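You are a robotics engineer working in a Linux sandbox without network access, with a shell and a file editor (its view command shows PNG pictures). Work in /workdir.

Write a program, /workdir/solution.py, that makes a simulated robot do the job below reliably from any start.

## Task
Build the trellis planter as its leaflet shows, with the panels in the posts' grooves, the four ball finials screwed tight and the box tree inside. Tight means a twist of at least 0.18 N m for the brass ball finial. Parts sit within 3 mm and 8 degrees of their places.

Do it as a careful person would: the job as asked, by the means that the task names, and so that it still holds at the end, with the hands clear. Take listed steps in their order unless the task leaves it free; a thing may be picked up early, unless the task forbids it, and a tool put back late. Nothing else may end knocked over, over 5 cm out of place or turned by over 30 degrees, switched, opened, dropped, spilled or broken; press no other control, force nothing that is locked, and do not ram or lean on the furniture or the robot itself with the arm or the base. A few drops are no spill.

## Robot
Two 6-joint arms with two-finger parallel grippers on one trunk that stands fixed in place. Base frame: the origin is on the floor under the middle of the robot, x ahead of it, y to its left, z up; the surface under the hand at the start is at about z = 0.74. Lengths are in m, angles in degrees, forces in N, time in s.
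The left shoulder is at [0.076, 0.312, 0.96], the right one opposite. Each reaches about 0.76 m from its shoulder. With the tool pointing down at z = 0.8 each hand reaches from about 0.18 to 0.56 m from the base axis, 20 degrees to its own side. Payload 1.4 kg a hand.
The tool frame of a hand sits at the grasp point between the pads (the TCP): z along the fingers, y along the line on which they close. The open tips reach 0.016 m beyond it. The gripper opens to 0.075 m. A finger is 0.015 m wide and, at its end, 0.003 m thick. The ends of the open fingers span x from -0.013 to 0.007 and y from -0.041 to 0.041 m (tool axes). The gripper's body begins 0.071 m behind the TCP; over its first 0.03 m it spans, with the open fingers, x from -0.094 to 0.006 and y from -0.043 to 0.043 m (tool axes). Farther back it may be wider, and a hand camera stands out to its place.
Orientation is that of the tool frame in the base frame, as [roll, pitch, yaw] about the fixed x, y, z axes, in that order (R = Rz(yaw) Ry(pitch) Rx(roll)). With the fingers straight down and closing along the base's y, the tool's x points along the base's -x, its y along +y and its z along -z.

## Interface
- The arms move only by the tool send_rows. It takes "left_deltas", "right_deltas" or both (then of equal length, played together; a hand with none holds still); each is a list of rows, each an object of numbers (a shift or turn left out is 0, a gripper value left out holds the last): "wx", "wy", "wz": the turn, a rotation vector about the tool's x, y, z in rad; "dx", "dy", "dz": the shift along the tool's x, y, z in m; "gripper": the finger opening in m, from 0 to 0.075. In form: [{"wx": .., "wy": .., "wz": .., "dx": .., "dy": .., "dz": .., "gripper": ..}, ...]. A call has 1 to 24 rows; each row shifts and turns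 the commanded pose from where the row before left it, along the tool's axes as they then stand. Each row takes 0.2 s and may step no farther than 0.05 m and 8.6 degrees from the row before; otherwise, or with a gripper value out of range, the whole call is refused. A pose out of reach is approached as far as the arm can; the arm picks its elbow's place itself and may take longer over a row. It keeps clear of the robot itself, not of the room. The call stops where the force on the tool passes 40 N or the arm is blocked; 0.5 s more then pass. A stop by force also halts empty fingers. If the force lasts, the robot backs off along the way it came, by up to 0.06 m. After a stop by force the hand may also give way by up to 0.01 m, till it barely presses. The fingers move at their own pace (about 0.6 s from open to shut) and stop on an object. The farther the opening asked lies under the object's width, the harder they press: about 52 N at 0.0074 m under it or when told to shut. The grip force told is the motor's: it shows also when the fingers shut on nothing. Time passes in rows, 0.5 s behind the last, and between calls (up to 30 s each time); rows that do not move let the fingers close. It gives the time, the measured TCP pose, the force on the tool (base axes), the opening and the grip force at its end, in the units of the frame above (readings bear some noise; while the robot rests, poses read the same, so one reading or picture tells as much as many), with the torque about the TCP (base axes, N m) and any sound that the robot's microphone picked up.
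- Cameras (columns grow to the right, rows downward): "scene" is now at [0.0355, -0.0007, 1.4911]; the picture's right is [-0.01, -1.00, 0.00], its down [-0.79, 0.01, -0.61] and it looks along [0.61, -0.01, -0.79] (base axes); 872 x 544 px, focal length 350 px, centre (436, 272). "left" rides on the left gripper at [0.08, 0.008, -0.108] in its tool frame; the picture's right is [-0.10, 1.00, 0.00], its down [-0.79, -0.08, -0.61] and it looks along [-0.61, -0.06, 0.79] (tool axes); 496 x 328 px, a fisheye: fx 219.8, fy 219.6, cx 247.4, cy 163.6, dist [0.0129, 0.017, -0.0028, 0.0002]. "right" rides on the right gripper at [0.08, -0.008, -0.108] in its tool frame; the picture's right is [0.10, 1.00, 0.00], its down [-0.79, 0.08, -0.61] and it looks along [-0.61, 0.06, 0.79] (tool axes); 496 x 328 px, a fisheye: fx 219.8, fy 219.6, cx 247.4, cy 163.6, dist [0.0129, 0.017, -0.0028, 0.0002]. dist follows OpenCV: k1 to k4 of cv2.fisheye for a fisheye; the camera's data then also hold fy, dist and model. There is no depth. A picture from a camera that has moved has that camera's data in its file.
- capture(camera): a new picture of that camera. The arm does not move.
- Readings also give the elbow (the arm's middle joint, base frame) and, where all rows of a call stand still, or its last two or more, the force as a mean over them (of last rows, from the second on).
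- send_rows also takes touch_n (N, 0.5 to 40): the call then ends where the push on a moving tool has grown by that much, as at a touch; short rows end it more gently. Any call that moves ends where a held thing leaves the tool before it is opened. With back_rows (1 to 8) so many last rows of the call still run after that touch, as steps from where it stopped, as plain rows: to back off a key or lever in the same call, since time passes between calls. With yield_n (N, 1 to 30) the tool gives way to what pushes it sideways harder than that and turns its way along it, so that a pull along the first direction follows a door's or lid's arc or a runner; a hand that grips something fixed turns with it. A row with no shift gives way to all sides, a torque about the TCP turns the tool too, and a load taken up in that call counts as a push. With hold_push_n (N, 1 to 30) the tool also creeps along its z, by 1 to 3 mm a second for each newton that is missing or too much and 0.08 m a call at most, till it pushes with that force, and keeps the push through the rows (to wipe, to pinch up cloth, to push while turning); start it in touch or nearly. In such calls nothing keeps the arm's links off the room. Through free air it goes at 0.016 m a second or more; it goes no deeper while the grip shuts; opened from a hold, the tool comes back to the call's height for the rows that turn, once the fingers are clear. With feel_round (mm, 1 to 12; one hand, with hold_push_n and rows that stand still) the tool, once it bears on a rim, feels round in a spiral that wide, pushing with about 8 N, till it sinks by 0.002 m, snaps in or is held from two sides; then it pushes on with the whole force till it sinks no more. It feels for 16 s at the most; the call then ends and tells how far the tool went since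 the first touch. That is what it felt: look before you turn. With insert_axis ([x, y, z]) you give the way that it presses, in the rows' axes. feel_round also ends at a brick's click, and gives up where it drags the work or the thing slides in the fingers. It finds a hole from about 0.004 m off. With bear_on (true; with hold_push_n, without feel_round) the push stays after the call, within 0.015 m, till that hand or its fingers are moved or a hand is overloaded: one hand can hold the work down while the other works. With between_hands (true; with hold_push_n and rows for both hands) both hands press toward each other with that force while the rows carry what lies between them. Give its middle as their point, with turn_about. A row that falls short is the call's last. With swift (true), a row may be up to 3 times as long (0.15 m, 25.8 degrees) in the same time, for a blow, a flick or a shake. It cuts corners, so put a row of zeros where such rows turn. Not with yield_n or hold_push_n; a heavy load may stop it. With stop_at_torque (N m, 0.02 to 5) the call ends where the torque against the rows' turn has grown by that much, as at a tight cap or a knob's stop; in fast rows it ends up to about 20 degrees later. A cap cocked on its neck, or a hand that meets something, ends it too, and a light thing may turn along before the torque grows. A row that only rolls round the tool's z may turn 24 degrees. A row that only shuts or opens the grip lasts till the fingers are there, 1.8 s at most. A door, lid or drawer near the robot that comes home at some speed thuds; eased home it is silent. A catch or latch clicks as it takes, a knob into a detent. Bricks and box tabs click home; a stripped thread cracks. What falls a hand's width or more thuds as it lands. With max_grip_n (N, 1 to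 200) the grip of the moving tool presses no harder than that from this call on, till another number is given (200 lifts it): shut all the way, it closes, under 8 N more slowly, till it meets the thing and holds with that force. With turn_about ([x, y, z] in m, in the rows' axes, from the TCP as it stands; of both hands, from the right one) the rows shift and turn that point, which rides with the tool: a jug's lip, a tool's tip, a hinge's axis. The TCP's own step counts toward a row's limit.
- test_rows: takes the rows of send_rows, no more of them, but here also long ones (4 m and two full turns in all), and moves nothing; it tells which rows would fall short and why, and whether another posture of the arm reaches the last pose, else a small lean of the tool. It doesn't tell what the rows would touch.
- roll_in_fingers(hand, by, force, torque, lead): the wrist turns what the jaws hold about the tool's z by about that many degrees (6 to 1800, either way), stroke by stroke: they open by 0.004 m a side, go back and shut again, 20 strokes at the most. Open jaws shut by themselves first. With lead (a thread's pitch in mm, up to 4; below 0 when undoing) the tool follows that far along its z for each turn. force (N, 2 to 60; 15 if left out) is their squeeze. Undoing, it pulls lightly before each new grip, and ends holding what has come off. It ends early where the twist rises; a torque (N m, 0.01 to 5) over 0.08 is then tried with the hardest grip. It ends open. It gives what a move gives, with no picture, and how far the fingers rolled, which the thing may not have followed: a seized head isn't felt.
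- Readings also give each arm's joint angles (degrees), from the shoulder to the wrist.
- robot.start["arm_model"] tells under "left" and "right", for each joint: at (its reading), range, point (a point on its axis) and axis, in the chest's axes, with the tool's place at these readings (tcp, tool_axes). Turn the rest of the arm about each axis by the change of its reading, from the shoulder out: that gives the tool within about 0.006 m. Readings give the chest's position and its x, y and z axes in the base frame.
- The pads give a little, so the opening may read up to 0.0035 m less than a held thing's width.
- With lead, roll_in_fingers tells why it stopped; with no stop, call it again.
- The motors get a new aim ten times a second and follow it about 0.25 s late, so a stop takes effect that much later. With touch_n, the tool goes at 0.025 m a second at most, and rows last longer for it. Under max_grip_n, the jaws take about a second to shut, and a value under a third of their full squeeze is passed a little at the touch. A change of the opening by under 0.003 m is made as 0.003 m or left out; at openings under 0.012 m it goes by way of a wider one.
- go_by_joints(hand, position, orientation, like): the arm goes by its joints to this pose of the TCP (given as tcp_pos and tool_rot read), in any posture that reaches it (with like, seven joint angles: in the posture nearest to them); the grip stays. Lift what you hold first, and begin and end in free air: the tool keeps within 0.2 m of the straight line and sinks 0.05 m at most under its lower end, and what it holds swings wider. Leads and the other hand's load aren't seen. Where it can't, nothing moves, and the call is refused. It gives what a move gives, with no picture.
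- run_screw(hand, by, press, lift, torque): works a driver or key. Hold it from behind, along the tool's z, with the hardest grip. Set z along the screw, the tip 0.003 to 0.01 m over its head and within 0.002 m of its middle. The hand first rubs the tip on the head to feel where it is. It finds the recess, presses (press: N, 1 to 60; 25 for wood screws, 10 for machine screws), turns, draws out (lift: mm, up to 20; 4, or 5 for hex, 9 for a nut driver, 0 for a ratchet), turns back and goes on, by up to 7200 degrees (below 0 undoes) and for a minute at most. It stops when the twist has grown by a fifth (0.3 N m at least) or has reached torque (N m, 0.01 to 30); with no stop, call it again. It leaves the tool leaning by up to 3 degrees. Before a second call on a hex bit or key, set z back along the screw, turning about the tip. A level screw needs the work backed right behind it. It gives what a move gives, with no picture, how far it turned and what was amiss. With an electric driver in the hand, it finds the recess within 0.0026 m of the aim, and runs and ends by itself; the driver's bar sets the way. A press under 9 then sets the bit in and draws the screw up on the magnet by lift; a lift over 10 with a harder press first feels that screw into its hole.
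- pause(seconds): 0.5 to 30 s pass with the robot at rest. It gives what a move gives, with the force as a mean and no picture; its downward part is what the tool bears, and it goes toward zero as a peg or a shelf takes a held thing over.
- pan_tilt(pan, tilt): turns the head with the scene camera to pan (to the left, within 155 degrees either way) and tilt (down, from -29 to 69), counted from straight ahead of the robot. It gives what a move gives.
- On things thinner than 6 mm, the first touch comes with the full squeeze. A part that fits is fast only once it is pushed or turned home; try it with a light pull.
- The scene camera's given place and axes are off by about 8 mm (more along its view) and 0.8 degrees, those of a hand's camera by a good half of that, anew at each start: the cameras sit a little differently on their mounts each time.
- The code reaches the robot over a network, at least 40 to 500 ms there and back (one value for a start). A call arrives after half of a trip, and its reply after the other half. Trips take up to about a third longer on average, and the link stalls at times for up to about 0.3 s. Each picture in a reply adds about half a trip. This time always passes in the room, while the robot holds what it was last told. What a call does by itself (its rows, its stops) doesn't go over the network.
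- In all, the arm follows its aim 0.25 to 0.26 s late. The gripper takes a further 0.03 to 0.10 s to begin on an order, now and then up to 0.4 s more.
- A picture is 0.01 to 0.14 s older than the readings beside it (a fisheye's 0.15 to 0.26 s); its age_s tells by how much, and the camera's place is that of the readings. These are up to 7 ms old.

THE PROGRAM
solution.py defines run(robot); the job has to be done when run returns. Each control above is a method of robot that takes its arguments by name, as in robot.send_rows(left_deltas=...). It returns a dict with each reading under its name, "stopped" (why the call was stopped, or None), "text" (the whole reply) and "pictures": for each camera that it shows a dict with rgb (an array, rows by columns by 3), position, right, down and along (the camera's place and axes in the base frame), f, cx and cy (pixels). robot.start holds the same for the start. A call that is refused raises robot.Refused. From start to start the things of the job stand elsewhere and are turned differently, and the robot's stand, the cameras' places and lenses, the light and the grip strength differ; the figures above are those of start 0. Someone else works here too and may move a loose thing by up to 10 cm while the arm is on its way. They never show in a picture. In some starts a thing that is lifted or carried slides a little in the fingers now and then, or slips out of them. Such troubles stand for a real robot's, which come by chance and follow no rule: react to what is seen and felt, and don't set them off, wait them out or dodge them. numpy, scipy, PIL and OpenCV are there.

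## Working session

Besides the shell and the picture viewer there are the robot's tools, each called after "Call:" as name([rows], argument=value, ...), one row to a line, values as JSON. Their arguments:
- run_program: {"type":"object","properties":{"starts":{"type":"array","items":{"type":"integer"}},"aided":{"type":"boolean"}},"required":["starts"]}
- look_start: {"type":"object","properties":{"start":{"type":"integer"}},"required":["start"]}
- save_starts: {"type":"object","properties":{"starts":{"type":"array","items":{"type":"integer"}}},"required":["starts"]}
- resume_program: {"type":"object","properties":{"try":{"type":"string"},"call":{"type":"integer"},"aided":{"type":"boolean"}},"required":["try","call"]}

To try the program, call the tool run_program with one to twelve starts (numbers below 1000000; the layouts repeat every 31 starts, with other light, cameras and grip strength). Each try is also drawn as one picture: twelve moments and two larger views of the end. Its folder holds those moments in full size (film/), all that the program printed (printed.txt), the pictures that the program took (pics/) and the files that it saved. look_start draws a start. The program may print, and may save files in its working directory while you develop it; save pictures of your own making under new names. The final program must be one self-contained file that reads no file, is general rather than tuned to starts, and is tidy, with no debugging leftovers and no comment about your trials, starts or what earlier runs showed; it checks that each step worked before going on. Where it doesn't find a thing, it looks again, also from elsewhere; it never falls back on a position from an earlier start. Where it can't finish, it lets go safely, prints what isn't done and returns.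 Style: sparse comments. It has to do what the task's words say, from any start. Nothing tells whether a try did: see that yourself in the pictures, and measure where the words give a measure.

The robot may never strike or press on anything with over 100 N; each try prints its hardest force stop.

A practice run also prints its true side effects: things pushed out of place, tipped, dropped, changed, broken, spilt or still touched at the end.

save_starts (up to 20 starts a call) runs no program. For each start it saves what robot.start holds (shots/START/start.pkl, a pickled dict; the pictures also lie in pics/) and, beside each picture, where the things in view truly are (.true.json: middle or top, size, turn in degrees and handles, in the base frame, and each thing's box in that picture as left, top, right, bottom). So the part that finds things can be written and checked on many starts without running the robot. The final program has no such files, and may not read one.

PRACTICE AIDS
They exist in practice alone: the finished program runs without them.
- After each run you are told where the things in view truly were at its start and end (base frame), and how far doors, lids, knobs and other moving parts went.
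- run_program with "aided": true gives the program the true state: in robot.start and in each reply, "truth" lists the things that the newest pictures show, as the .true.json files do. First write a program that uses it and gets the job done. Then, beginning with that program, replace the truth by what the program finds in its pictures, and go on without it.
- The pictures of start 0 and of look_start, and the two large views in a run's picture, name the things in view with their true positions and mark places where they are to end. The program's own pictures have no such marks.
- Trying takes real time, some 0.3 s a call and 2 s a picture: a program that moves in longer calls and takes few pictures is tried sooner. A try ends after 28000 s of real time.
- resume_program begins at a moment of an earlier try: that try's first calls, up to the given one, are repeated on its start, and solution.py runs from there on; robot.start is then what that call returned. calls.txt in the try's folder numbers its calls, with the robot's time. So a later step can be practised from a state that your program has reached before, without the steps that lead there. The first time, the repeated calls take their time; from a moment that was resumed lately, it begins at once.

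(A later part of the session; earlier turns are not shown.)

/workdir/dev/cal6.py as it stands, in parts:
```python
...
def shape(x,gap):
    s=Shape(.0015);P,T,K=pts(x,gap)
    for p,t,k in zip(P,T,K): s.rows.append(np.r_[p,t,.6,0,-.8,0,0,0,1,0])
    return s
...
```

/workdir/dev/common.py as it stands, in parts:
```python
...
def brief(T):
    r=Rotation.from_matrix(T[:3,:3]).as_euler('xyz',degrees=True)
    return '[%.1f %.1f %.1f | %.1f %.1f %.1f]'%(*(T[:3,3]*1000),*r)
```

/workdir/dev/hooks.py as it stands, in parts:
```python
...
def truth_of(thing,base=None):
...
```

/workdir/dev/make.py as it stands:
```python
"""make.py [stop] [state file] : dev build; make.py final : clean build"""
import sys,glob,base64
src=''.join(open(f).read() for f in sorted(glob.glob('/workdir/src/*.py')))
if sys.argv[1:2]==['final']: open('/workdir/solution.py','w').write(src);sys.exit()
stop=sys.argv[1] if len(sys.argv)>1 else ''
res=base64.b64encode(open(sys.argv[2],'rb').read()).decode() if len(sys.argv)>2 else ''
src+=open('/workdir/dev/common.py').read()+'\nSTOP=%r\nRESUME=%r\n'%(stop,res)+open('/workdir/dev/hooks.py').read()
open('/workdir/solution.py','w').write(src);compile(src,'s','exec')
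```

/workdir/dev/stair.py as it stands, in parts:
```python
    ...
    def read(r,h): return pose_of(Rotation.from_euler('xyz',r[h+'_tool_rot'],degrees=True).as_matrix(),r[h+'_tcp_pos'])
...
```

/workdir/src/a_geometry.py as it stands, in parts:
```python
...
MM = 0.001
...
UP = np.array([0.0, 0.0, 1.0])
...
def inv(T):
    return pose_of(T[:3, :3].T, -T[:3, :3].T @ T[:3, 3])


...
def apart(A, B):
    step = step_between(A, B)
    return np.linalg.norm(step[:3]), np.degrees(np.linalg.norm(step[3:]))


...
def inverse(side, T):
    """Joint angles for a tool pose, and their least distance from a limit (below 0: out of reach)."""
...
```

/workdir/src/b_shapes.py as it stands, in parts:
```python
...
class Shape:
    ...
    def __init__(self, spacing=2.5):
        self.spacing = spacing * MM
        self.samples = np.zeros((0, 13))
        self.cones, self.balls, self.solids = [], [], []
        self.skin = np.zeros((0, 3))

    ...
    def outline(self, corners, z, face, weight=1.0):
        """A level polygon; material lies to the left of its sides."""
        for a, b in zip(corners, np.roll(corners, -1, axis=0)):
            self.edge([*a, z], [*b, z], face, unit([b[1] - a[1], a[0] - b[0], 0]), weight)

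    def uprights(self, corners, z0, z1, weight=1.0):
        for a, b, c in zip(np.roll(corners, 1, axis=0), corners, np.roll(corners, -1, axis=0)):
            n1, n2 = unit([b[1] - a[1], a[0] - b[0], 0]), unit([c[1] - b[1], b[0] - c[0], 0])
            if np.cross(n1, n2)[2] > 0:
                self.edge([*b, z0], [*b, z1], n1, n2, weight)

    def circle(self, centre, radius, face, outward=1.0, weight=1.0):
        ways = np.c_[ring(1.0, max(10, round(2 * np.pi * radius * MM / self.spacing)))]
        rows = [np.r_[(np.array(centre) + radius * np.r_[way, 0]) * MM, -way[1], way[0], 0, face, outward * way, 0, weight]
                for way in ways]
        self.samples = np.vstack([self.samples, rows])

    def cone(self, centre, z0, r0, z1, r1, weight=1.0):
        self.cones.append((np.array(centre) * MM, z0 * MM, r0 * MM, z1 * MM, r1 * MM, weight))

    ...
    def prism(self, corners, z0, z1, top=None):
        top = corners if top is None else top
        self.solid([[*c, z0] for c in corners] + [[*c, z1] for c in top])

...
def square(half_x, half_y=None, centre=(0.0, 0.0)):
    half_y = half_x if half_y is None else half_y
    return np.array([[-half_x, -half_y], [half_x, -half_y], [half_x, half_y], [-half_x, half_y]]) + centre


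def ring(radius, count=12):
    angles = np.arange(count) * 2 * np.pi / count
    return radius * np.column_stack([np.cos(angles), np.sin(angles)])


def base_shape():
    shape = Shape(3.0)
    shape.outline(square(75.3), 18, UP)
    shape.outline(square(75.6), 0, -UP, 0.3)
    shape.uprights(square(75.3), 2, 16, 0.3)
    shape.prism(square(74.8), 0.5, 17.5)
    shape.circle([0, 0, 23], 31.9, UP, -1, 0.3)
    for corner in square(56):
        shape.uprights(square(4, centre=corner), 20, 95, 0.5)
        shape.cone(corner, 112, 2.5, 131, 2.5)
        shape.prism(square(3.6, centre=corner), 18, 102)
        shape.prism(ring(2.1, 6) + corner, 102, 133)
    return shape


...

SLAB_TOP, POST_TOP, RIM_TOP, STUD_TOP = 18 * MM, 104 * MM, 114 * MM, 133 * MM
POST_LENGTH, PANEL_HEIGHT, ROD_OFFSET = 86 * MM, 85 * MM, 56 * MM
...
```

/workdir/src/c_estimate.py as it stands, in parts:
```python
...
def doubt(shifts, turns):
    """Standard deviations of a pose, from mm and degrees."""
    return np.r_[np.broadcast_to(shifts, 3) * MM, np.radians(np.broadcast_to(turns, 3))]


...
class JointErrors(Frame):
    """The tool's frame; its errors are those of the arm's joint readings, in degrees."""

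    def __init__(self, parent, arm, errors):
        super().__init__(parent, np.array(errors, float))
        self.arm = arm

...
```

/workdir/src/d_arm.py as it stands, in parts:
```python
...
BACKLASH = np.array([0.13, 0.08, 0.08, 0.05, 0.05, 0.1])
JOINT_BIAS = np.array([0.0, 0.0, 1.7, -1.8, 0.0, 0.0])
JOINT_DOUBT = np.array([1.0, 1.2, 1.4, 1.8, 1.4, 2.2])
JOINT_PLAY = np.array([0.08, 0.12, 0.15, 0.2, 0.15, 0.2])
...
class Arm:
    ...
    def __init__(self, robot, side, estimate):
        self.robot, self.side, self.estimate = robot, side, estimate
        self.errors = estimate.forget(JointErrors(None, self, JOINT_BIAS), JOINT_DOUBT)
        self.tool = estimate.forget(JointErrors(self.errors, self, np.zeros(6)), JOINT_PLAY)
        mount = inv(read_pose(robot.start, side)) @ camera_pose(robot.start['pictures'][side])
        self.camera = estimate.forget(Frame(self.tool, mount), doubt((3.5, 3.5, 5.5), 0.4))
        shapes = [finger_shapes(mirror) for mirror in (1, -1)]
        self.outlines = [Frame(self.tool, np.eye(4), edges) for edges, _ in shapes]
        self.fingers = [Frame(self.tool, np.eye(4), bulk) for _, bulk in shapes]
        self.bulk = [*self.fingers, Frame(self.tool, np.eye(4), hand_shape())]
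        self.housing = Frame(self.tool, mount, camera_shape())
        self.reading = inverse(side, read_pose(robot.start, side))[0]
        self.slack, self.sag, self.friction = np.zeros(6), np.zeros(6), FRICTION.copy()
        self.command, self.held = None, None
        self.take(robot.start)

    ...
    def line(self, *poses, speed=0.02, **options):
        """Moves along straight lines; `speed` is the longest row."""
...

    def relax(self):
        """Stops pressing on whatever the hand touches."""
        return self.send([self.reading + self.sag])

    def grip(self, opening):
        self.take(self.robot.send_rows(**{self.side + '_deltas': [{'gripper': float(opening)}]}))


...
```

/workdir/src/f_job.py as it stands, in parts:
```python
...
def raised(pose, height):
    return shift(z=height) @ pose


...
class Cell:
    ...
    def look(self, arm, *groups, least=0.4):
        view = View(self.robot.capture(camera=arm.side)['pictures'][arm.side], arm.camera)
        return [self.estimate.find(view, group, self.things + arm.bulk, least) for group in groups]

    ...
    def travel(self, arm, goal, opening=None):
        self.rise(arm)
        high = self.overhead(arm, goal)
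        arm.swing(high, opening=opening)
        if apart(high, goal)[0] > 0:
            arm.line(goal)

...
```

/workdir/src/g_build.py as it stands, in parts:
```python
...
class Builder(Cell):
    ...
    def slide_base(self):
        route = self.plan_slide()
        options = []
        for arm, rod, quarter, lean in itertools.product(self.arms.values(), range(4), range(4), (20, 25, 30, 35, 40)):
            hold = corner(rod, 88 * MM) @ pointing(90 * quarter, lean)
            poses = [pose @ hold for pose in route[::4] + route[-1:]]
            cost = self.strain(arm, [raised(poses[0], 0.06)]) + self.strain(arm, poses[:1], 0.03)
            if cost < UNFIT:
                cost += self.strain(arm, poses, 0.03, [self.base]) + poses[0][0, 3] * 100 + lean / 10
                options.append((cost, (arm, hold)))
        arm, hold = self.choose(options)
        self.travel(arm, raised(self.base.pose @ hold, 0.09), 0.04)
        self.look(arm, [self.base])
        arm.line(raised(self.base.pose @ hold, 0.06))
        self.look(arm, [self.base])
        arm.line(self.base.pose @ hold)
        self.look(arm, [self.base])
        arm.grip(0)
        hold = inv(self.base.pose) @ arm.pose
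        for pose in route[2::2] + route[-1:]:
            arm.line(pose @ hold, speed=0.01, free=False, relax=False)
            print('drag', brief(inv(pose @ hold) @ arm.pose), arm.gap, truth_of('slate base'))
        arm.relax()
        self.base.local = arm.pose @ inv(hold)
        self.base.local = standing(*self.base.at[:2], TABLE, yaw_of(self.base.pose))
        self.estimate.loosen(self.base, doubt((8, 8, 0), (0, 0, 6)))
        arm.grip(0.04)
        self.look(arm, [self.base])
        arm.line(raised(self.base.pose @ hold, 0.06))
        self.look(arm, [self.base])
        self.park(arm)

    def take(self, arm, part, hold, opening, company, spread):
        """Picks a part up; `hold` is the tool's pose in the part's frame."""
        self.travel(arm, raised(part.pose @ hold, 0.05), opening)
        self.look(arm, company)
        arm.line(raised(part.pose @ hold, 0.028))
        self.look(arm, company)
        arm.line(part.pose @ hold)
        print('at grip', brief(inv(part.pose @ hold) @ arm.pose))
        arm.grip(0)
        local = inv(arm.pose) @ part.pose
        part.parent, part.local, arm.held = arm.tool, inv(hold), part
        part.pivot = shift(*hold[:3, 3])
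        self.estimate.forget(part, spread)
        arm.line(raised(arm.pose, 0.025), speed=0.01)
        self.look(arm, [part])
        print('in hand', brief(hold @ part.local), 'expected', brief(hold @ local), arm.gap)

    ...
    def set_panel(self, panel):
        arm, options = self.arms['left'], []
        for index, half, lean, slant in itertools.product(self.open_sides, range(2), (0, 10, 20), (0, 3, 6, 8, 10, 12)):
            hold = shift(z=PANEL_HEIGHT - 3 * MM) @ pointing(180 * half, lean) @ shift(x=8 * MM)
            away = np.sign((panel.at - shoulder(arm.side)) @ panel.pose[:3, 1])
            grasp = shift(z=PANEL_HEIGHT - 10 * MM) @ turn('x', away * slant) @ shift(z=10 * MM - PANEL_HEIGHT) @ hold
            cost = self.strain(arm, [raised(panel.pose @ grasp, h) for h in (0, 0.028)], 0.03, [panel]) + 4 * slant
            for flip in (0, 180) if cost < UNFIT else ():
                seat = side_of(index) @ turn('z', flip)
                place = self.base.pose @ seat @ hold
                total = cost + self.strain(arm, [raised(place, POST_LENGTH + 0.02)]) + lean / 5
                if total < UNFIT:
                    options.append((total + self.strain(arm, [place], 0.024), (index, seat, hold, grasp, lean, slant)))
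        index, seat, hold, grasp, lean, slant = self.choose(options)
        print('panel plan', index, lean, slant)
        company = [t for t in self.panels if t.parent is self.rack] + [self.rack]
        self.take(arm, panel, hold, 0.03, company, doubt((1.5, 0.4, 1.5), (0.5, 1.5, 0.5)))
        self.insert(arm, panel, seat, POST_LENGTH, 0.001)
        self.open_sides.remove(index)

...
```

View /workdir/v/a.png

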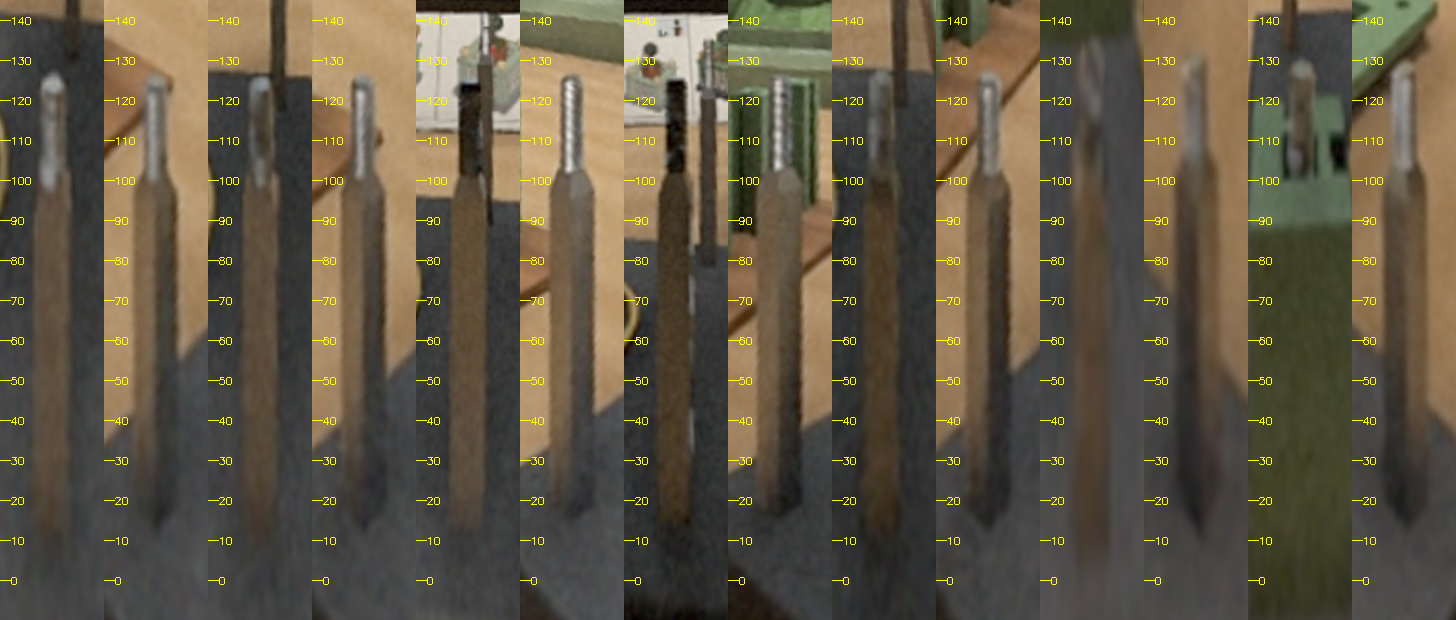

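```bash
cd /workdir; python - <<'E'
import re
def sub(f,a,b,n=1):
    s=open(f).read();assert a in s,(f,a);open(f,'w').write(s.replace(a,b))
f='src/b_shapes.py'
sub(f,'''    shape.outline(square(75.3), 18, UP)
    shape.outline(square(75.6), 0, -UP, 0.3)
    shape.uprights(square(75.3), 2, 16, 0.3)
    shape.prism(square(74.8), 0.5, 17.5)
    shape.circle([0, 0, 23], 31.9, UP, -1, 0.3)
    for corner in square(56):
        shape.uprights(square(4, centre=corner), 20, 95, 0.5)
        shape.cone(corner, 112, 2.5, 131, 2.5)
        shape.prism(square(3.6, centre=corner), 18, 102)
        shape.prism(ring(2.1, 6) + corner, 102, 133)
''','''    shape.outline(square(75.3), 26, UP)
    shape.outline(square(75.6), 8, -UP, 0.3)
    shape.uprights(square(75.3), 10, 24, 0.3)
    shape.prism(square(74.8), 8.5, 25.5)
    shape.circle([0, 0, 31], 31.9, UP, -1, 0.3)
    for corner in square(56):
        shape.uprights(square(4, centre=corner), 28, 103, 0.5)
        shape.cone(corner, 113, 2.5, 131, 2.5)
        shape.prism(square(3.6, centre=corner), 26, 108)
        shape.prism(ring(2.1, 6) + corner, 108, 133)
''')
sub(f,'18 * MM, 104 * MM, 114 * MM, 133 * MM','26 * MM, 112 * MM, 122 * MM, 133 * MM')
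f='src/d_arm.py'
sub(f,"JOINT_BIAS = np.array([0.0, 0.0, 1.7, -1.8, 0.0, 0.0])\n","")
sub(f,"JointErrors(None, self, JOINT_BIAS)","JointErrors(None, self)")
sub(f,"JointErrors(self.errors, self, np.zeros(6))","JointErrors(self.errors, self)")
sub(f,"[1.0, 1.2, 1.4, 1.8, 1.4, 2.2]","[1.0, 1.2, 1.4, 1.6, 1.4, 2.0]")
sub(f,'''    def relax(self):''','''    def haul(self, poses):
        """Pulls a load along the table, leading it by as much as it trails."""
        unloaded = self.sag.copy()
        for pose in poses:
            self.line(pose, speed=0.01, free=False, relax=False)
            self.sag += np.clip(0.8 * (inverse(self.side, pose)[0] - self.joints), -5, 5)
        self.sag = unloaded
        self.relax()

    def relax(self):''')
f='src/c_estimate.py'
sub(f,'''arm, errors):
        super().__init__(parent, np.array(errors, float))''','''arm):
        super().__init__(parent, np.zeros(6))''')
f='src/g_build.py'
sub(f,'''        for pose in route[2::2] + route[-1:]:
            arm.line(pose @ hold, speed=0.01, free=False, relax=False)
            print('drag', brief(inv(pose @ hold) @ arm.pose), arm.gap, truth_of('slate base'))
        arm.relax()
''','''        arm.haul([pose @ hold for pose in route[2:-1:2] + route[-1:]])
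        print('drag', brief(route[-1]), brief(arm.pose @ inv(hold)), arm.gap, truth_of('slate base'))
''')
sub(f,"corner(rod, 88 * MM)","corner(rod, 92 * MM)")
sub(f,'''opening, company, spread):''','''opening, company, spread, grasp=None):''')
sub(f,'''        self.travel(arm, raised(part.pose @ hold, 0.05), opening)
        self.look(arm, company)
        arm.line(raised(part.pose @ hold, 0.028))
        self.look(arm, company)
        arm.line(part.pose @ hold)
        print('at grip', brief(inv(part.pose @ hold) @ arm.pose))
        arm.grip(0)
''','''        gentle = grasp is not None and apart(grasp, hold)[1] > 2
        grasp = hold if grasp is None else grasp
        self.travel(arm, raised(part.pose @ grasp, 0.04), opening)
        self.look(arm, company)
        arm.line(raised(part.pose @ grasp, 0.022))
        self.look(arm, company)
        arm.line(part.pose @ grasp)
        print('at grip', brief(inv(part.pose @ grasp) @ arm.pose))
        arm.grip(0, 6 if gentle else 200)
        print('gripped', brief(inv(part.pose @ grasp) @ arm.pose), arm.gap, truth_of(part))
''')
sub(f,'''        arm.line(raised(arm.pose, 0.025), speed=0.01)
        self.look(arm, [part])''','''        arm.line(raised(arm.pose, 0.024), speed=0.01)
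        if gentle:
            print('lifted', arm.gap, truth_of(part))
            arm.grip(0)
        self.look(arm, [part])''')
sub(f,"doubt((1.5, 0.4, 1.5), (0.5, 1.5, 0.5)))","doubt((1.5, 0.4, 1.5), (0.5, 1.5, 0.5)), grasp)")
sub(f,"for h in (0, 0.028)]","for h in (0, 0.04)]")
f='src/d_arm.py'
sub(f,'''    def grip(self, opening):
        self.take(self.robot.send_rows(**{self.side + '_deltas': [{'gripper': float(opening)}]}))''','''    def grip(self, opening, force=200):
        rows = {self.side + '_deltas': [{'gripper': float(opening)}]}
        self.take(self.robot.send_rows(max_grip_n=force, **rows))''')
E
cat > dev/ed.py <<'E'
def sub(f,a,b):
    f='/workdir/'+f
    s=open(f).read();assert a in s,(f,a);open(f,'w').write(s.replace(a,b))
E
python dev/make.py
```

```text
(no output)
```

Call:
run_program(starts=[19,0], aided=true)

```text
start 19: the program ran to its end; ended at 477 s after 243 calls; force stops 0; side effects: none; picture: runs/012_start19/film.png
truly, at the start (base frame, m): slate base middle [0.51, -0.007, 0.807], turned -92.0 degrees; grooved corner post middle [0.379, 0.192, 0.791], turned -83.0 degrees; trellis panel middle [0.364, 0.321, 0.792], turned -83.0 degrees; grooved corner post middle [0.437, 0.199, 0.791], turned 7.0 degrees; trellis panel middle [0.422, 0.328, 0.792], turned -83.0 degrees; grooved corner post middle [0.494, 0.205, 0.791], turned 97.0 degrees; trellis panel middle [0.48, 0.335, 0.792], turned -83.0 degrees; grooved corner post middle [0.552, 0.212, 0.791], turned -173.0 degrees; trellis panel middle [0.537, 0.341, 0.792], turned -83.0 degrees; square top rim middle [0.424, -0.192, 0.762], turned -97.0 degrees; potted box tree middle [0.616, -0.243, 0.838], turned -77.0 degrees; brass ball finial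 middle [0.291, -0.273, 0.756], turned -100.0 degrees; brass ball finial middle [0.522, -0.369, 0.756], turned -76.0 degrees; brass ball finial middle [0.399, -0.337, 0.756], turned -57.0 degrees; brass ball finial middle [0.517, -0.308, 0.756], turned -94.0 degrees; panel rack middle [0.457, 0.277, 0.753], turned -83.0 degrees
truly, at the end (base frame, m): slate base middle [0.302, -0.023, 0.807], turned -107.0 degrees; grooved corner post middle [0.265, 0.047, 0.809], turned -108.0 degrees; trellis panel middle [0.247, -0.007, 0.808], turned -107.0 degrees; grooved corner post middle [0.232, -0.06, 0.809], turned -17.0 degrees; trellis panel middle [0.319, 0.03, 0.808], turned -17.0 degrees; grooved corner post middle [0.339, -0.093, 0.809], turned 73.0 degrees; trellis panel middle [0.286, -0.076, 0.808], turned -17.0 degrees; grooved corner post middle [0.372, 0.014, 0.809], turned 159.0 degrees; trellis panel middle [0.354, -0.04, 0.808], turned -107.0 degrees; square top rim middle [0.424, -0.193, 0.762], turned -96.0 degrees; potted box tree middle [0.616, -0.243, 0.838], turned -77.0 degrees; brass ball finial middle [0.291, -0.273, 0.756], turned -100.0 degrees; brass ball finial middle [0.522, -0.369, 0.756], turned -76.0 degrees; brass ball finial middle [0.399, -0.337, 0.756], turned -57.0 degrees; brass ball finial middle [0.517, -0.308, 0.756], turned -94.0 degrees; rim rest middle [0.424, -0.192, 0.748], turned -97.0 degrees
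 base+panel+post 0.84 moved [1.3 1.9 2. ] [ 0.2 -0.3 -0. ] (0.7s)
   look 68 call 206 panel 0.91 moved [-0. -0.  0.] [ 0.  -0.1  0.1] (0.1s)
   look 69 call 208 base+panel+post 0.86 moved [ 2.  -1.2 -0.3] [-0.1 -0.2 -0. ] (0.6s)
   look 70 call 208 panel 0.87 moved [-0.1  0.   0.1] [ 0.  -0.1  0. ] (0.0s)
hover [0.4 1.1 93.8 | 0.1 0.0 -0.0] TRUE [ 55.4   0.2 119.5] yaw 0 tilt 0
stroke [-0.3 0.2 78.6 | 0.0 0.1 0.2] TRUE [ 56.9  -1.4 104.5] yaw 0 tilt 0
down 0.05875000000000001 [-0.9 -0.7 59.6 | -0.0 0.1 -0.1]
down 0.03950000000000001 [-1.3 0.1 39.3 | 0.1 0.3 -0.0]
down 0.020250000000000004 [-0.3 0.1 19.2 | 0.0 0.1 0.0]
down 0.001 [0.3 -0.3 2.1 | 0.1 0.1 0.0]
   look 71 call 217 base+panel+post 0.80 moved [ 0.6 -1.3 -0.4] [-0.1 -0.1 -0. ] (0.6s)
seated [0.0 0.2 0.7 | -0.1 0.0 -0.1] TRUE [55.4  0.2 25.5] yaw 0 tilt 0
== panel 4 call 217
panel plan 2 20 0
   look 72 call 222 panel+rack 0.95 moved [-1.3  0.6 -0.7] [ 0.   0.2 -0.2] (0.3s)
   look 73 call 224 panel+rack 0.90 moved [-0.4 -0.4 -0.1] [-0.1  0.   0. ] (0.2s)
at grip [-0.6 0.7 -0.9 | -0.2 -0.1 0.1]
gripped [-0.4 -0.1 -0.3 | -0.1 -0.1 -0.0] 0.005 TRUE [0.538, 0.341, 0.792] yaw -83.0 tilt 0
   look 74 call 228 panel 0.90 moved [-0.6  0.2 -0.6] [-0.1 -0.5  0. ] (0.2s)
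in hand [0.1 0.2 -0.6 | -0.1 -0.5 0.0] expected [-0.3 -0.1 -0.4 | -0.1 0.1 -0.0] 0.005
   look 75 call 232 base+panel+post 0.83 moved [0.3 3.1 0.7] [ 0.2 -0.2  0.2] (0.7s)
   look 76 call 232 panel 0.85 moved [-0.   0.   0.1] [-0.1 -0.  -0. ] (0.1s)
   look 77 call 234 base+panel+post 0.83 moved [ 1.7 -0.5  0.4] [-0.  -0.2 -0.2] (0.4s)
   look 78 call 234 panel 0.85 moved [-0.1  0.   0.1] [-0. -0. -0.] (0.0s)
hover [-1.8 -0.2 94.3 | -0.2 0.2 0.2] TRUE [ -0.5  56.3 118.5] yaw 0 tilt 1
stroke [-0.4 -0.4 77.2 | -0.1 0.1 0.0] TRUE [  2.   55.  102.5] yaw 0 tilt 1
down 0.05875000000000001 [-0.2 -0.5 58.2 | -0.1 0.1 -0.0]
down 0.03950000000000001 [-0.4 -0.7 39.6 | -0.2 0.1 0.0]
down 0.020250000000000004 [-0.6 -1.0 20.4 | -0.1 0.1 0.0]
down 0.001 [-0.7 -0.6 2.9 | -0.0 0.0 0.1]
   look 79 call 243 base+panel+post 0.77 moved [-0.1 -0.7 -0.9] [-0.  -0.1  0.1] (0.8s)
seated [0.0 -0.2 1.2 | 0.1 0.0 -0.0] TRUE [ 1.1 54.7 25.5] yaw 0 tilt 0
== end call 243
left errors [-1.086  0.333  0.095  0.846 -1.141 -0.901] friction [0.466 1.521 0.963 0.755 0.73  0.717] sag [ 0.024 -0.164 -0.204 -0.008 -0.021 -0.06 ]
right errors [-0.107  0.316 -0.408 -0.206  0.062  0.258] friction [0.36  1.159 1.052 0.868 0.682 0.601] sag [-0.004  0.111 -0.1   -0.096  0.026  0.048]

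start 0: the program ran to its end; ended at 345 s after 176 calls; force stops 0; side effects: tp panel0 is still touched; picture: runs/012_start0/film.png
truly, at the start (base frame, m): slate base middle [0.524, 0.031, 0.807], turned -89.0 degrees; grooved corner post middle [0.454, 0.304, 0.791], turned -100.0 degrees; trellis panel middle [0.477, 0.432, 0.792], turned -100.0 degrees; grooved corner post middle [0.511, 0.294, 0.791], turned -10.0 degrees; trellis panel middle [0.534, 0.422, 0.792], turned -100.0 degrees; grooved corner post middle [0.568, 0.284, 0.791], turned 80.0 degrees; trellis panel middle [0.591, 0.412, 0.792], turned -100.0 degrees; grooved corner post middle [0.625, 0.273, 0.791], turned 170.0 degrees; trellis panel middle [0.648, 0.401, 0.792], turned -100.0 degrees; square top rim middle [0.46, -0.157, 0.762], turned -99.0 degrees; potted box tree middle [0.645, -0.251, 0.838], turned -94.0 degrees; brass ball finial middle [0.429, -0.28, 0.756], turned -66.0 degrees; brass ball finial middle [0.335, -0.364, 0.756], turned -105.0 degrees; brass ball finial middle [0.52, -0.306, 0.756], turned -75.0 degrees; brass ball finial middle [0.53, -0.382, 0.756], turned -115.0 degrees; glass drip pan middle [0.433, 0.555, 0.75], turned -90.0 degrees
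truly, at the end (base frame, m): slate base middle [0.311, 0.051, 0.807], turned -53.0 degrees; grooved corner post middle [0.261, 0.052, 0.809], turned -90.0 degrees; trellis panel middle [0.312, 0.055, 0.904], turned -180.0 degrees; grooved corner post middle [0.258, -0.056, 0.783], turned 1.0 degrees; trellis panel middle [0.534, 0.422, 0.792], turned -100.0 degrees; grooved corner post middle [0.369, -0.058, 0.783], turned 90.0 degrees; trellis panel middle [0.591, 0.412, 0.792], turned -100.0 degrees; grooved corner post middle [0.367, 0.055, 0.809], turned -180.0 degrees; trellis panel middle [0.648, 0.401, 0.792], turned -100.0 degrees; square top rim middle [0.46, -0.157, 0.762], turned -99.0 degrees; potted box tree middle [0.645, -0.251, 0.838], turned -94.0 degrees; brass ball finial middle [0.429, -0.28, 0.756], turned -66.0 degrees; brass ball finial middle [0.335, -0.364, 0.756], turned -105.0 degrees; brass ball finial middle [0.52, -0.306, 0.756], turned -75.0 degrees; brass ball finial middle [0.53, -0.382, 0.756], turned -115.0 degrees; rim rest middle [0.46, -0.157, 0.748], turned -99.0 degrees
2.6   3.2 111.5] yaw -37 tilt 1
   look 55 call 160 base+post 0.39 moved [0. 0. 0.] [0. 0. 0.] (0.5s)
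   look 56 call 160 panel 0.84 moved [-0.  -0.  -0.1] [ 0. -0.  0.] (0.0s)
blocked [0.8 1.3 86.3 | 0.3 -0.1 0.1]
   look 57 call 163 base+post 0.40 moved [0. 0. 0.] [0. 0. 0.] (0.5s)
   look 58 call 163 panel 0.79 moved [-0.   0.  -0.1] [-0. -0.  0.] (0.0s)
hover [0.8 -1.6 93.0 | -0.2 -0.1 0.1] TRUE [ -3.6   5.2 117.5] yaw -37 tilt 1
stroke [1.2 -1.7 86.7 | -0.3 -0.2 0.1] TRUE [ -4.2   4.4 112.5] yaw -36 tilt 1
   look 59 call 165 base+post 0.39 moved [0. 0. 0.] [0. 0. 0.] (0.5s)
   look 60 call 165 panel 0.81 moved [-0.  0. -0.] [0. 0. 0.] (0.0s)
blocked [1.2 -1.7 86.6 | -0.3 -0.2 0.1]
   look 61 call 168 base+post 0.38 moved [0. 0. 0.] [0. 0. 0.] (0.5s)
   look 62 call 168 panel 0.78 moved [-0.   0.  -0.1] [-0. -0.  0.] (0.0s)
hover [-0.2 -0.3 92.9 | -0.0 -0.0 0.1] TRUE [ -2.    4.  117.5] yaw -37 tilt 1
stroke [0.6 -0.7 86.9 | -0.2 -0.3 0.1] TRUE [ -3.4   3.8 111.5] yaw -37 tilt 1
   look 63 call 170 base+post 0.38 moved [0. 0. 0.] [0. 0. 0.] (0.5s)
   look 64 call 170 panel 0.79 moved [-0.   0.  -0.1] [ 0. -0. -0.] (0.0s)
blocked [0.6 -0.7 86.8 | -0.2 -0.3 0.1]
   look 65 call 173 base+post 0.39 moved [0. 0. 0.] [0. 0. 0.] (0.5s)
   look 66 call 173 panel 0.80 moved [-0.  0. -0.] [ 0.  0. -0.] (0.0s)
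hover [-1.2 0.8 95.5 | 0.1 0.1 0.1] TRUE [ -0.6   4.2 120.5] yaw -37 tilt 1
stroke [1.3 -1.2 86.7 | -0.0 -0.0 0.1] TRUE [ -4.    3.  112.5] yaw -37 tilt 1
   look 67 call 175 base+post 0.38 moved [0. 0. 0.] [0. 0. 0.] (0.5s)
   look 68 call 175 panel 0.79 moved [-0. -0. -0.] [-0. -0.  0.] (0.0s)
blocked [1.3 -1.2 86.6 | -0.0 -0.0 0.1]
Traceback (most recent call last):
  File "solution.py", line 1256, in run
    step()
    ~~~~^^
  File "solution.py", line 1145, in <lambda>
    yield f'panel {i + 1}', lambda i=i: self.set_panel(self.panels[i])
                                        ~~~~~~~~~~~~~~^^^^^^^^^^^^^^^^
  File "solution.py", line 1129, in set_panel
    self.insert(arm, panel, seat, POST_LENGTH, 0.001)
    ~~~~~~~~~~~^^^^^^^^^^^^^^^^^^^^^^^^^^^^^^^^^^^^^^
  File "solution.py", line 1080, in insert
    raise Trouble('it does not go in')
<run_path>.Trouble: it does not go in
left errors [-0.232 -0.084  0.311 -0.341 -0.594  2.129] friction [0.376 1.532 0.956 0.708 0.709 0.583] sag [-0.003 -0.11   0.012 -0.056 -0.077 -0.049]
right errors [0. 0. 0. 0. 0. 0.] friction [0.369 1.08  1.064 0.849 0.68  0.609] sag [-0.047  0.049  0.09  -0.078  0.     0.022]
```

```bash
cd /workdir; for r in runs/01[23]_*; do echo $r; grep -v "^   look\|^down 0.0[2-9]" $r/printed.txt | cut -c1-200; done
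```

```text
runs/012_start0
== prepare call 0
== base call 15
drag [284.5 0.5 740.0 | 0.0 0.0 -89.0] [288.8 -2.4 743.9 | 1.2 -0.5 -89.7] 0.0108 [([0.311, 0.051, 0.807], -53.0, 0)]
== post 1 call 37
post plan 0 10 0.002
at grip [-0.1 -0.3 -0.3 | 0.1 -0.0 -0.0]
gripped [-0.1 -0.3 -0.3 | 0.1 -0.0 -0.0] 0.0236 TRUE [0.454, 0.304, 0.791] yaw -100.0 tilt 0
in hand [-0.3 0.3 -0.7 | 0.2 0.5 0.1] expected [-0.1 0.4 -0.3 | 0.1 0.0 -0.0] 0.0236
hover [0.6 -0.8 114.9 | -0.1 -0.1 0.2] TRUE [-31.9 -42.3 141. ] yaw -37 tilt 0
stroke [-0.7 -1.2 97.7 | -0.2 0.3 0.0] TRUE [-32.7 -41.7 123. ] yaw -38 tilt 1
down 0.002 [1.1 1.8 3.3 | 0.4 -0.2 0.0]
seated [0.0 -0.1 0.5 | 0.1 0.0 -0.7] TRUE [-30.9 -39.3  26. ] yaw -38 tilt 0
== post 2 call 62
post plan 1 10 0.002
at grip [-0.1 0.1 -0.0 | -0.2 -0.1 -0.0]
gripped [-0.6 0.1 0.2 | -0.2 -0.1 0.0] 0.0232 TRUE [0.511, 0.294, 0.791] yaw -10.0 tilt 0
in hand [-0.7 0.8 -0.5 | 0.5 0.5 -0.0] expected [-0.4 0.8 0.1 | 0.1 0.2 -0.0] 0.0232
hover [-0.7 -0.6 114.7 | 0.0 0.1 -0.0] TRUE [  56.8 -109.1  139. ] yaw -36 tilt 1
stroke [-1.0 0.4 98.9 | 0.2 0.1 -0.0] TRUE [  55.4 -109.3  123. ] yaw -36 tilt 1
down 0.002 [-0.8 0.6 2.5 | -0.1 -0.0 0.0]
seated [0.0 0.0 0.0 | 0.0 0.0 0.0] TRUE [  53.6 -106.7    0. ] yaw -36 tilt 0
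== post 3 call 87
post plan 2 25 0.002
at grip [-1.2 0.7 -0.1 | -0.1 -0.1 -0.1]
gripped [-1.2 0.7 -0.1 | -0.1 -0.1 -0.1] 0.0232 TRUE [0.568, 0.284, 0.791] yaw 80.0 tilt 0
in hand [-0.5 0.9 -0.7 | 0.4 0.4 -0.1] expected [-0.8 1.3 -0.6 | 0.1 0.1 -0.1] 0.0232
hover [0.8 0.7 113.6 | 0.1 0.0 0.0] TRUE [122.8 -19.9 138. ] yaw -36 tilt 1
stroke [0.3 0.2 98.7 | 0.1 -0.0 0.0] TRUE [122.8 -19.9 123. ] yaw -36 tilt 1
down 0.002 [0.1 0.3 3.2 | -0.0 0.1 0.0]
seated [0.0 0.0 0.0 | 0.0 0.0 0.0] TRUE [122.  -19.3   0. ] yaw -37 tilt 0
== post 4 call 112
post plan 3 30 0.002
at grip [-1.1 0.5 -0.9 | -0.1 -0.1 -0.1]
gripped [-1.2 0.5 -0.9 | -0.1 -0.1 -0.1] 0.0235 TRUE [0.625, 0.274, 0.791] yaw 170.0 tilt 0
in hand [0.8 0.4 -0.9 | 0.3 -0.6 -0.0] expected [0.7 0.5 -1.4 | -0.0 -0.1 -0.2] 0.0235
hover [-0.1 0.2 114.6 | 0.0 -0.0 -0.1] TRUE [ 34.3  45.5 140. ] yaw -36 tilt 1
stroke [0.6 0.2 96.6 | -0.3 -0.4 -0.0] TRUE [ 34.3  45.5 122. ] yaw -36 tilt 1
down 0.002 [2.6 -1.9 1.1 | -0.7 -0.8 -0.0]
seated [0.0 -0.1 -0.3 | 0.1 -0.0 1.1] TRUE [30.5 47.1 26. ] yaw -37 tilt 0
== panel 1 call 137
panel plan 3 0 0
at grip [-0.3 0.4 0.1 | -0.1 0.1 -0.0]
gripped [-0.2 0.5 0.6 | -0.1 0.1 -0.0] 0.0052 TRUE [0.477, 0.432, 0.793] yaw -100.0 tilt 0
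in hand [0.2 0.2 -0.1 | -0.0 0.0 0.1] expected [0.1 0.7 0.6 | 0.1 0.1 -0.0] 0.0052
hover [-0.6 1.1 94.3 | 0.1 0.4 0.1] TRUE [ -1.2   3.4 118.5] yaw -37 tilt 1
stroke [1.6 1.0 86.8 | 0.7 -0.7 0.3] TRUE [ -2.    4.  111.5] yaw -36 tilt 1
blocked [1.5 0.9 86.6 | 0.7 -0.7 0.3]
hover [-1.2 0.8 94.4 | 0.1 0.3 0.0] TRUE [ -1.2   3.4 118.5] yaw -37 tilt 1
stroke [0.8 1.3 86.4 | 0.3 -0.1 0.0] TRUE [ -2.6   3.2 111.5] yaw -37 tilt 1
blocked [0.8 1.3 86.3 | 0.3 -0.1 0.1]
hover [0.8 -1.6 93.0 | -0.2 -0.1 0.1] TRUE [ -3.6   5.2 117.5] yaw -37 tilt 1
stroke [1.2 -1.7 86.7 | -0.3 -0.2 0.1] TRUE [ -4.2   4.4 112.5] yaw -36 tilt 1
blocked [1.2 -1.7 86.6 | -0.3 -0.2 0.1]
hover [-0.2 -0.3 92.9 | -0.0 -0.0 0.1] TRUE [ -2.    4.  117.5] yaw -37 tilt 1
stroke [0.6 -0.7 86.9 | -0.2 -0.3 0.1] TRUE [ -3.4   3.8 111.5] yaw -37 tilt 1
blocked [0.6 -0.7 86.8 | -0.2 -0.3 0.1]
hover [-1.2 0.8 95.5 | 0.1 0.1 0.1] TRUE [ -0.6   4.2 120.5] yaw -37 tilt 1
stroke [1.3 -1.2 86.7 | -0.0 -0.0 0.1] TRUE [ -4.    3.  112.5] yaw -37 tilt 1
blocked [1.3 -1.2 86.6 | -0.0 -0.0 0.1]
Traceback (most recent call last):
  File "solution.py", line 1256, in run
    step()
    ~~~~^^
  File "solution.py", line 1145, in <lambda>
    yield f'panel {i + 1}', lambda i=i: self.set_panel(self.panels[i])
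                                        ~~~~~~~~~~~~~~^^^^^^^^^^^^^^^^
  File "solution.py", line 1129, in set_panel
    self.insert(arm, panel, seat, POST_LENGTH, 0.001)
    ~~~~~~~~~~~^^^^^^^^^^^^^^^^^^^^^^^^^^^^^^^^^^^^^^
  File "solution.py", line 1080, in insert
    raise Trouble('it does not go in')
<run_path>.Trouble: it does not go in
left errors [-0.232 -0.084  0.311 -0.341 -0.594  2.129] friction [0.376 1.532 0.956 0.708 0.709 0.583] sag [-0.003 -0.11   0.012 -0.056 -0.077 -0.049]
right errors [0. 0. 0. 0. 0. 0.] friction [0.369 1.08  1.064 0.849 0.68  0.609] sag [-0.047  0.049  0.09  -0.078  0.     0.022]
runs/012_start19
== prepare call 0
== base call 15
drag [290.5 2.5 740.0 | 0.0 0.0 -92.0] [291.9 -6.3 740.1 | 0.4 -1.1 -93.3] 0.0093 [([0.302, -0.023, 0.807], -107.0, 0)]
== post 1 call 37
post plan 0 10 0.002
at grip [0.8 0.3 0.6 | -0.2 0.2 0.0]
gripped [0.8 0.3 0.6 | -0.2 0.2 0.0] 0.0232 TRUE [0.379, 0.193, 0.791] yaw -83.0 tilt 1
in hand [1.1 0.8 0.8 | -0.1 -0.9 -0.1] expected [0.5 0.9 0.8 | 0.2 -0.2 -0.0] 0.0232
hover [0.1 0.2 113.4 | -0.1 0.2 -0.1] TRUE [-55.2 -55.6 140. ] yaw -1 tilt 0
stroke [1.5 0.6 99.2 | 0.2 -0.2 0.1] TRUE [-55.2 -55.6 126. ] yaw 0 tilt 0
down 0.002 [0.9 -0.3 2.4 | -0.0 -0.2 -0.1]
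seated [-0.1 0.0 -0.1 | 0.0 -0.1 0.3] TRUE [-56.1 -55.8  26. ] yaw 0 tilt 0
== post 2 call 61
post plan 1 10 0.002
at grip [-0.6 0.1 -0.4 | -0.3 -0.1 0.1]
gripped [-0.6 0.1 -0.4 | -0.3 -0.1 0.1] 0.0232 TRUE [0.437, 0.199, 0.791] yaw 7.0 tilt 0
in hand [-0.5 1.5 -3.8 | -0.7 0.4 -0.2] expected [-0.6 0.6 -0.5 | 0.1 0.3 0.0] 0.0232
hover [-1.1 -0.4 112.7 | 0.2 0.3 0.3] TRUE [ 58.3 -57.5 138. ] yaw 1 tilt 0
stroke [-2.1 0.9 107.6 | -0.3 -0.1 0.1] TRUE [ 56.7 -59.  133. ] yaw 1 tilt 0
blocked [-2.1 0.4 107.4 | -0.2 -0.1 0.1]
hover [-0.8 -0.3 114.1 | 0.1 0.1 -0.0] TRUE [ 57.4 -57.7 140. ] yaw 1 tilt 0
stroke [-0.1 -0.7 100.5 | 0.0 0.0 0.0] TRUE [ 58.1 -56.5 125. ] yaw 1 tilt 0
down 0.002 [-0.1 0.4 3.1 | 0.1 -0.1 -0.1]
seated [0.1 0.1 -0.8 | -0.0 0.0 -0.6] TRUE [ 55.8 -56.1  26. ] yaw 0 tilt 0
== post 3 call 91
post plan 2 20 0.002
at grip [-0.9 -0.8 -1.0 | 0.1 -0.3 0.1]
gripped [-0.8 -0.8 -0.7 | 0.1 -0.3 0.0] 0.0232 TRUE [0.495, 0.205, 0.791] yaw 97.0 tilt 0
in hand [0.5 1.1 -1.5 | 0.6 -0.4 -0.2] expected [0.9 1.0 -0.9 | 0.3 -0.1 0.1] 0.0232
hover [0.1 0.2 115.6 | 0.1 0.0 0.3] TRUE [ 56.7  53.9 142. ] yaw 0 tilt 0
stroke [0.3 0.0 98.5 | -0.0 0.0 0.1] TRUE [ 56.7  53.9 125. ] yaw 0 tilt 0
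down 0.002 [-0.5 -0.8 2.7 | 0.0 -0.2 -0.0]
seated [0.2 -0.0 0.1 | 0.0 0.1 -1.2] TRUE [56.1 55.8 26. ] yaw -1 tilt 0
== post 4 call 116
post plan 3 15 0.002
at grip [-2.3 -0.7 -3.6 | 0.2 -0.5 -0.1]
gripped [-2.3 -0.7 -3.6 | 0.2 -0.5 -0.1] 0.0236 TRUE [0.552, 0.212, 0.791] yaw -173.0 tilt 0
in hand [1.8 -0.6 -2.8 | -0.5 -0.6 -0.2] expected [2.0 -1.0 -4.1 | -0.2 -0.5 -0.0] 0.0236
hover [0.1 0.4 114.7 | 0.1 0.2 -0.1] TRUE [-55.3  54.2 142. ] yaw 0 tilt 1
stroke [-0.4 0.5 99.1 | 0.1 0.2 -0.1] TRUE [-55.6  55.2 125. ] yaw 0 tilt 0
down 0.002 [-1.5 -0.1 3.4 | -0.1 0.2 0.1]
seated [-0.1 -0.1 0.1 | 0.0 -0.0 0.2] TRUE [-55.8  56.1  26. ] yaw 0 tilt 0
== panel 1 call 141
panel plan 0 0 0
at grip [0.2 0.0 0.6 | 0.2 -0.0 0.0]
gripped [0.2 0.0 0.6 | 0.2 -0.0 0.0] 0.005 TRUE [0.365, 0.321, 0.793] yaw -83.0 tilt 0
in hand [-0.2 0.0 0.1 | -0.1 0.1 -0.0] expected [0.2 0.3 0.6 | 0.2 0.0 0.0] 0.005
hover [-0.1 1.3 94.2 | 0.2 0.0 0.2] TRUE [  0.2 -55.4 118.5] yaw 0 tilt 1
stroke [0.3 0.5 79.3 | 0.1 0.0 0.0] TRUE [  1.7 -57.  103.5] yaw 0 tilt 0
down 0.001 [-0.5 -0.3 2.5 | 0.1 -0.0 0.0]
seated [0.0 -0.1 1.2 | 0.1 0.0 -0.3] TRUE [  0.8 -57.3  25.5] yaw 0 tilt 0
== panel 2 call 166
panel plan 3 0 0
at grip [0.3 -0.5 -0.3 | 0.1 0.1 -0.0]
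gripped [0.3 -0.4 -0.1 | 0.1 0.1 -0.0] 0.005 TRUE [0.422, 0.328, 0.793] yaw -83.0 tilt 0
in hand [0.4 0.1 0.1 | -0.1 -0.2 -0.0] expected [0.5 0.5 -0.1 | 0.1 -0.1 -0.0] 0.005
hover [0.7 1.6 93.1 | 0.3 -0.1 -0.1] TRUE [-57.9   1.1 118.5] yaw 0 tilt 0
stroke [-0.0 -0.6 78.5 | 0.1 -0.0 0.3] TRUE [-54.4   0.1 103.5] yaw 0 tilt 0
down 0.001 [0.3 -0.5 1.7 | -0.0 -0.1 -0.0]
seated [0.0 0.0 1.2 | -0.0 0.0 0.1] TRUE [-55.7   0.8  25.5] yaw 0 tilt 0
== panel 3 call 191
panel plan 1 10 0
at grip [-0.5 0.0 -0.7 | -0.3 0.0 -0.1]
gripped [-0.5 -0.1 -0.7 | -0.3 0.0 -0.1] 0.005 TRUE [0.48, 0.335, 0.793] yaw -83.0 tilt 0
in hand [-1.1 0.1 -0.7 | -0.0 -0.1 0.0] expected [-0.3 -0.4 -0.7 | -0.3 -0.0 -0.1] 0.005
hover [0.4 1.1 93.8 | 0.1 0.0 -0.0] TRUE [ 55.4   0.2 119.5] yaw 0 tilt 0
stroke [-0.3 0.2 78.6 | 0.0 0.1 0.2] TRUE [ 56.9  -1.4 104.5] yaw 0 tilt 0
down 0.001 [0.3 -0.3 2.1 | 0.1 0.1 0.0]
seated [0.0 0.2 0.7 | -0.1 0.0 -0.1] TRUE [55.4  0.2 25.5] yaw 0 tilt 0
== panel 4 call 217
panel plan 2 20 0
at grip [-0.6 0.7 -0.9 | -0.2 -0.1 0.1]
gripped [-0.4 -0.1 -0.3 | -0.1 -0.1 -0.0] 0.005 TRUE [0.538, 0.341, 0.792] yaw -83.0 tilt 0
in hand [0.1 0.2 -0.6 | -0.1 -0.5 0.0] expected [-0.3 -0.1 -0.4 | -0.1 0.1 -0.0] 0.005
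hover [-1.8 -0.2 94.3 | -0.2 0.2 0.2] TRUE [ -0.5  56.3 118.5] yaw 0 tilt 1
stroke [-0.4 -0.4 77.2 | -0.1 0.1 0.0] TRUE [  2.   55.  102.5] yaw 0 tilt 1
down 0.001 [-0.7 -0.6 2.9 | -0.0 0.0 0.1]
seated [0.0 -0.2 1.2 | 0.1 0.0 -0.0] TRUE [ 1.1 54.7 25.5] yaw 0 tilt 0
== end call 243
left errors [-1.086  0.333  0.095  0.846 -1.141 -0.901] friction [0.466 1.521 0.963 0.755 0.73  0.717] sag [ 0.024 -0.164 -0.204 -0.008 -0.021 -0.06 ]
right errors [-0.107  0.316 -0.408 -0.206  0.062  0.258] friction [0.36  1.159 1.052 0.868 0.682 0.601] sag [-0.004  0.111 -0.1   -0.096  0.026  0.048]
```

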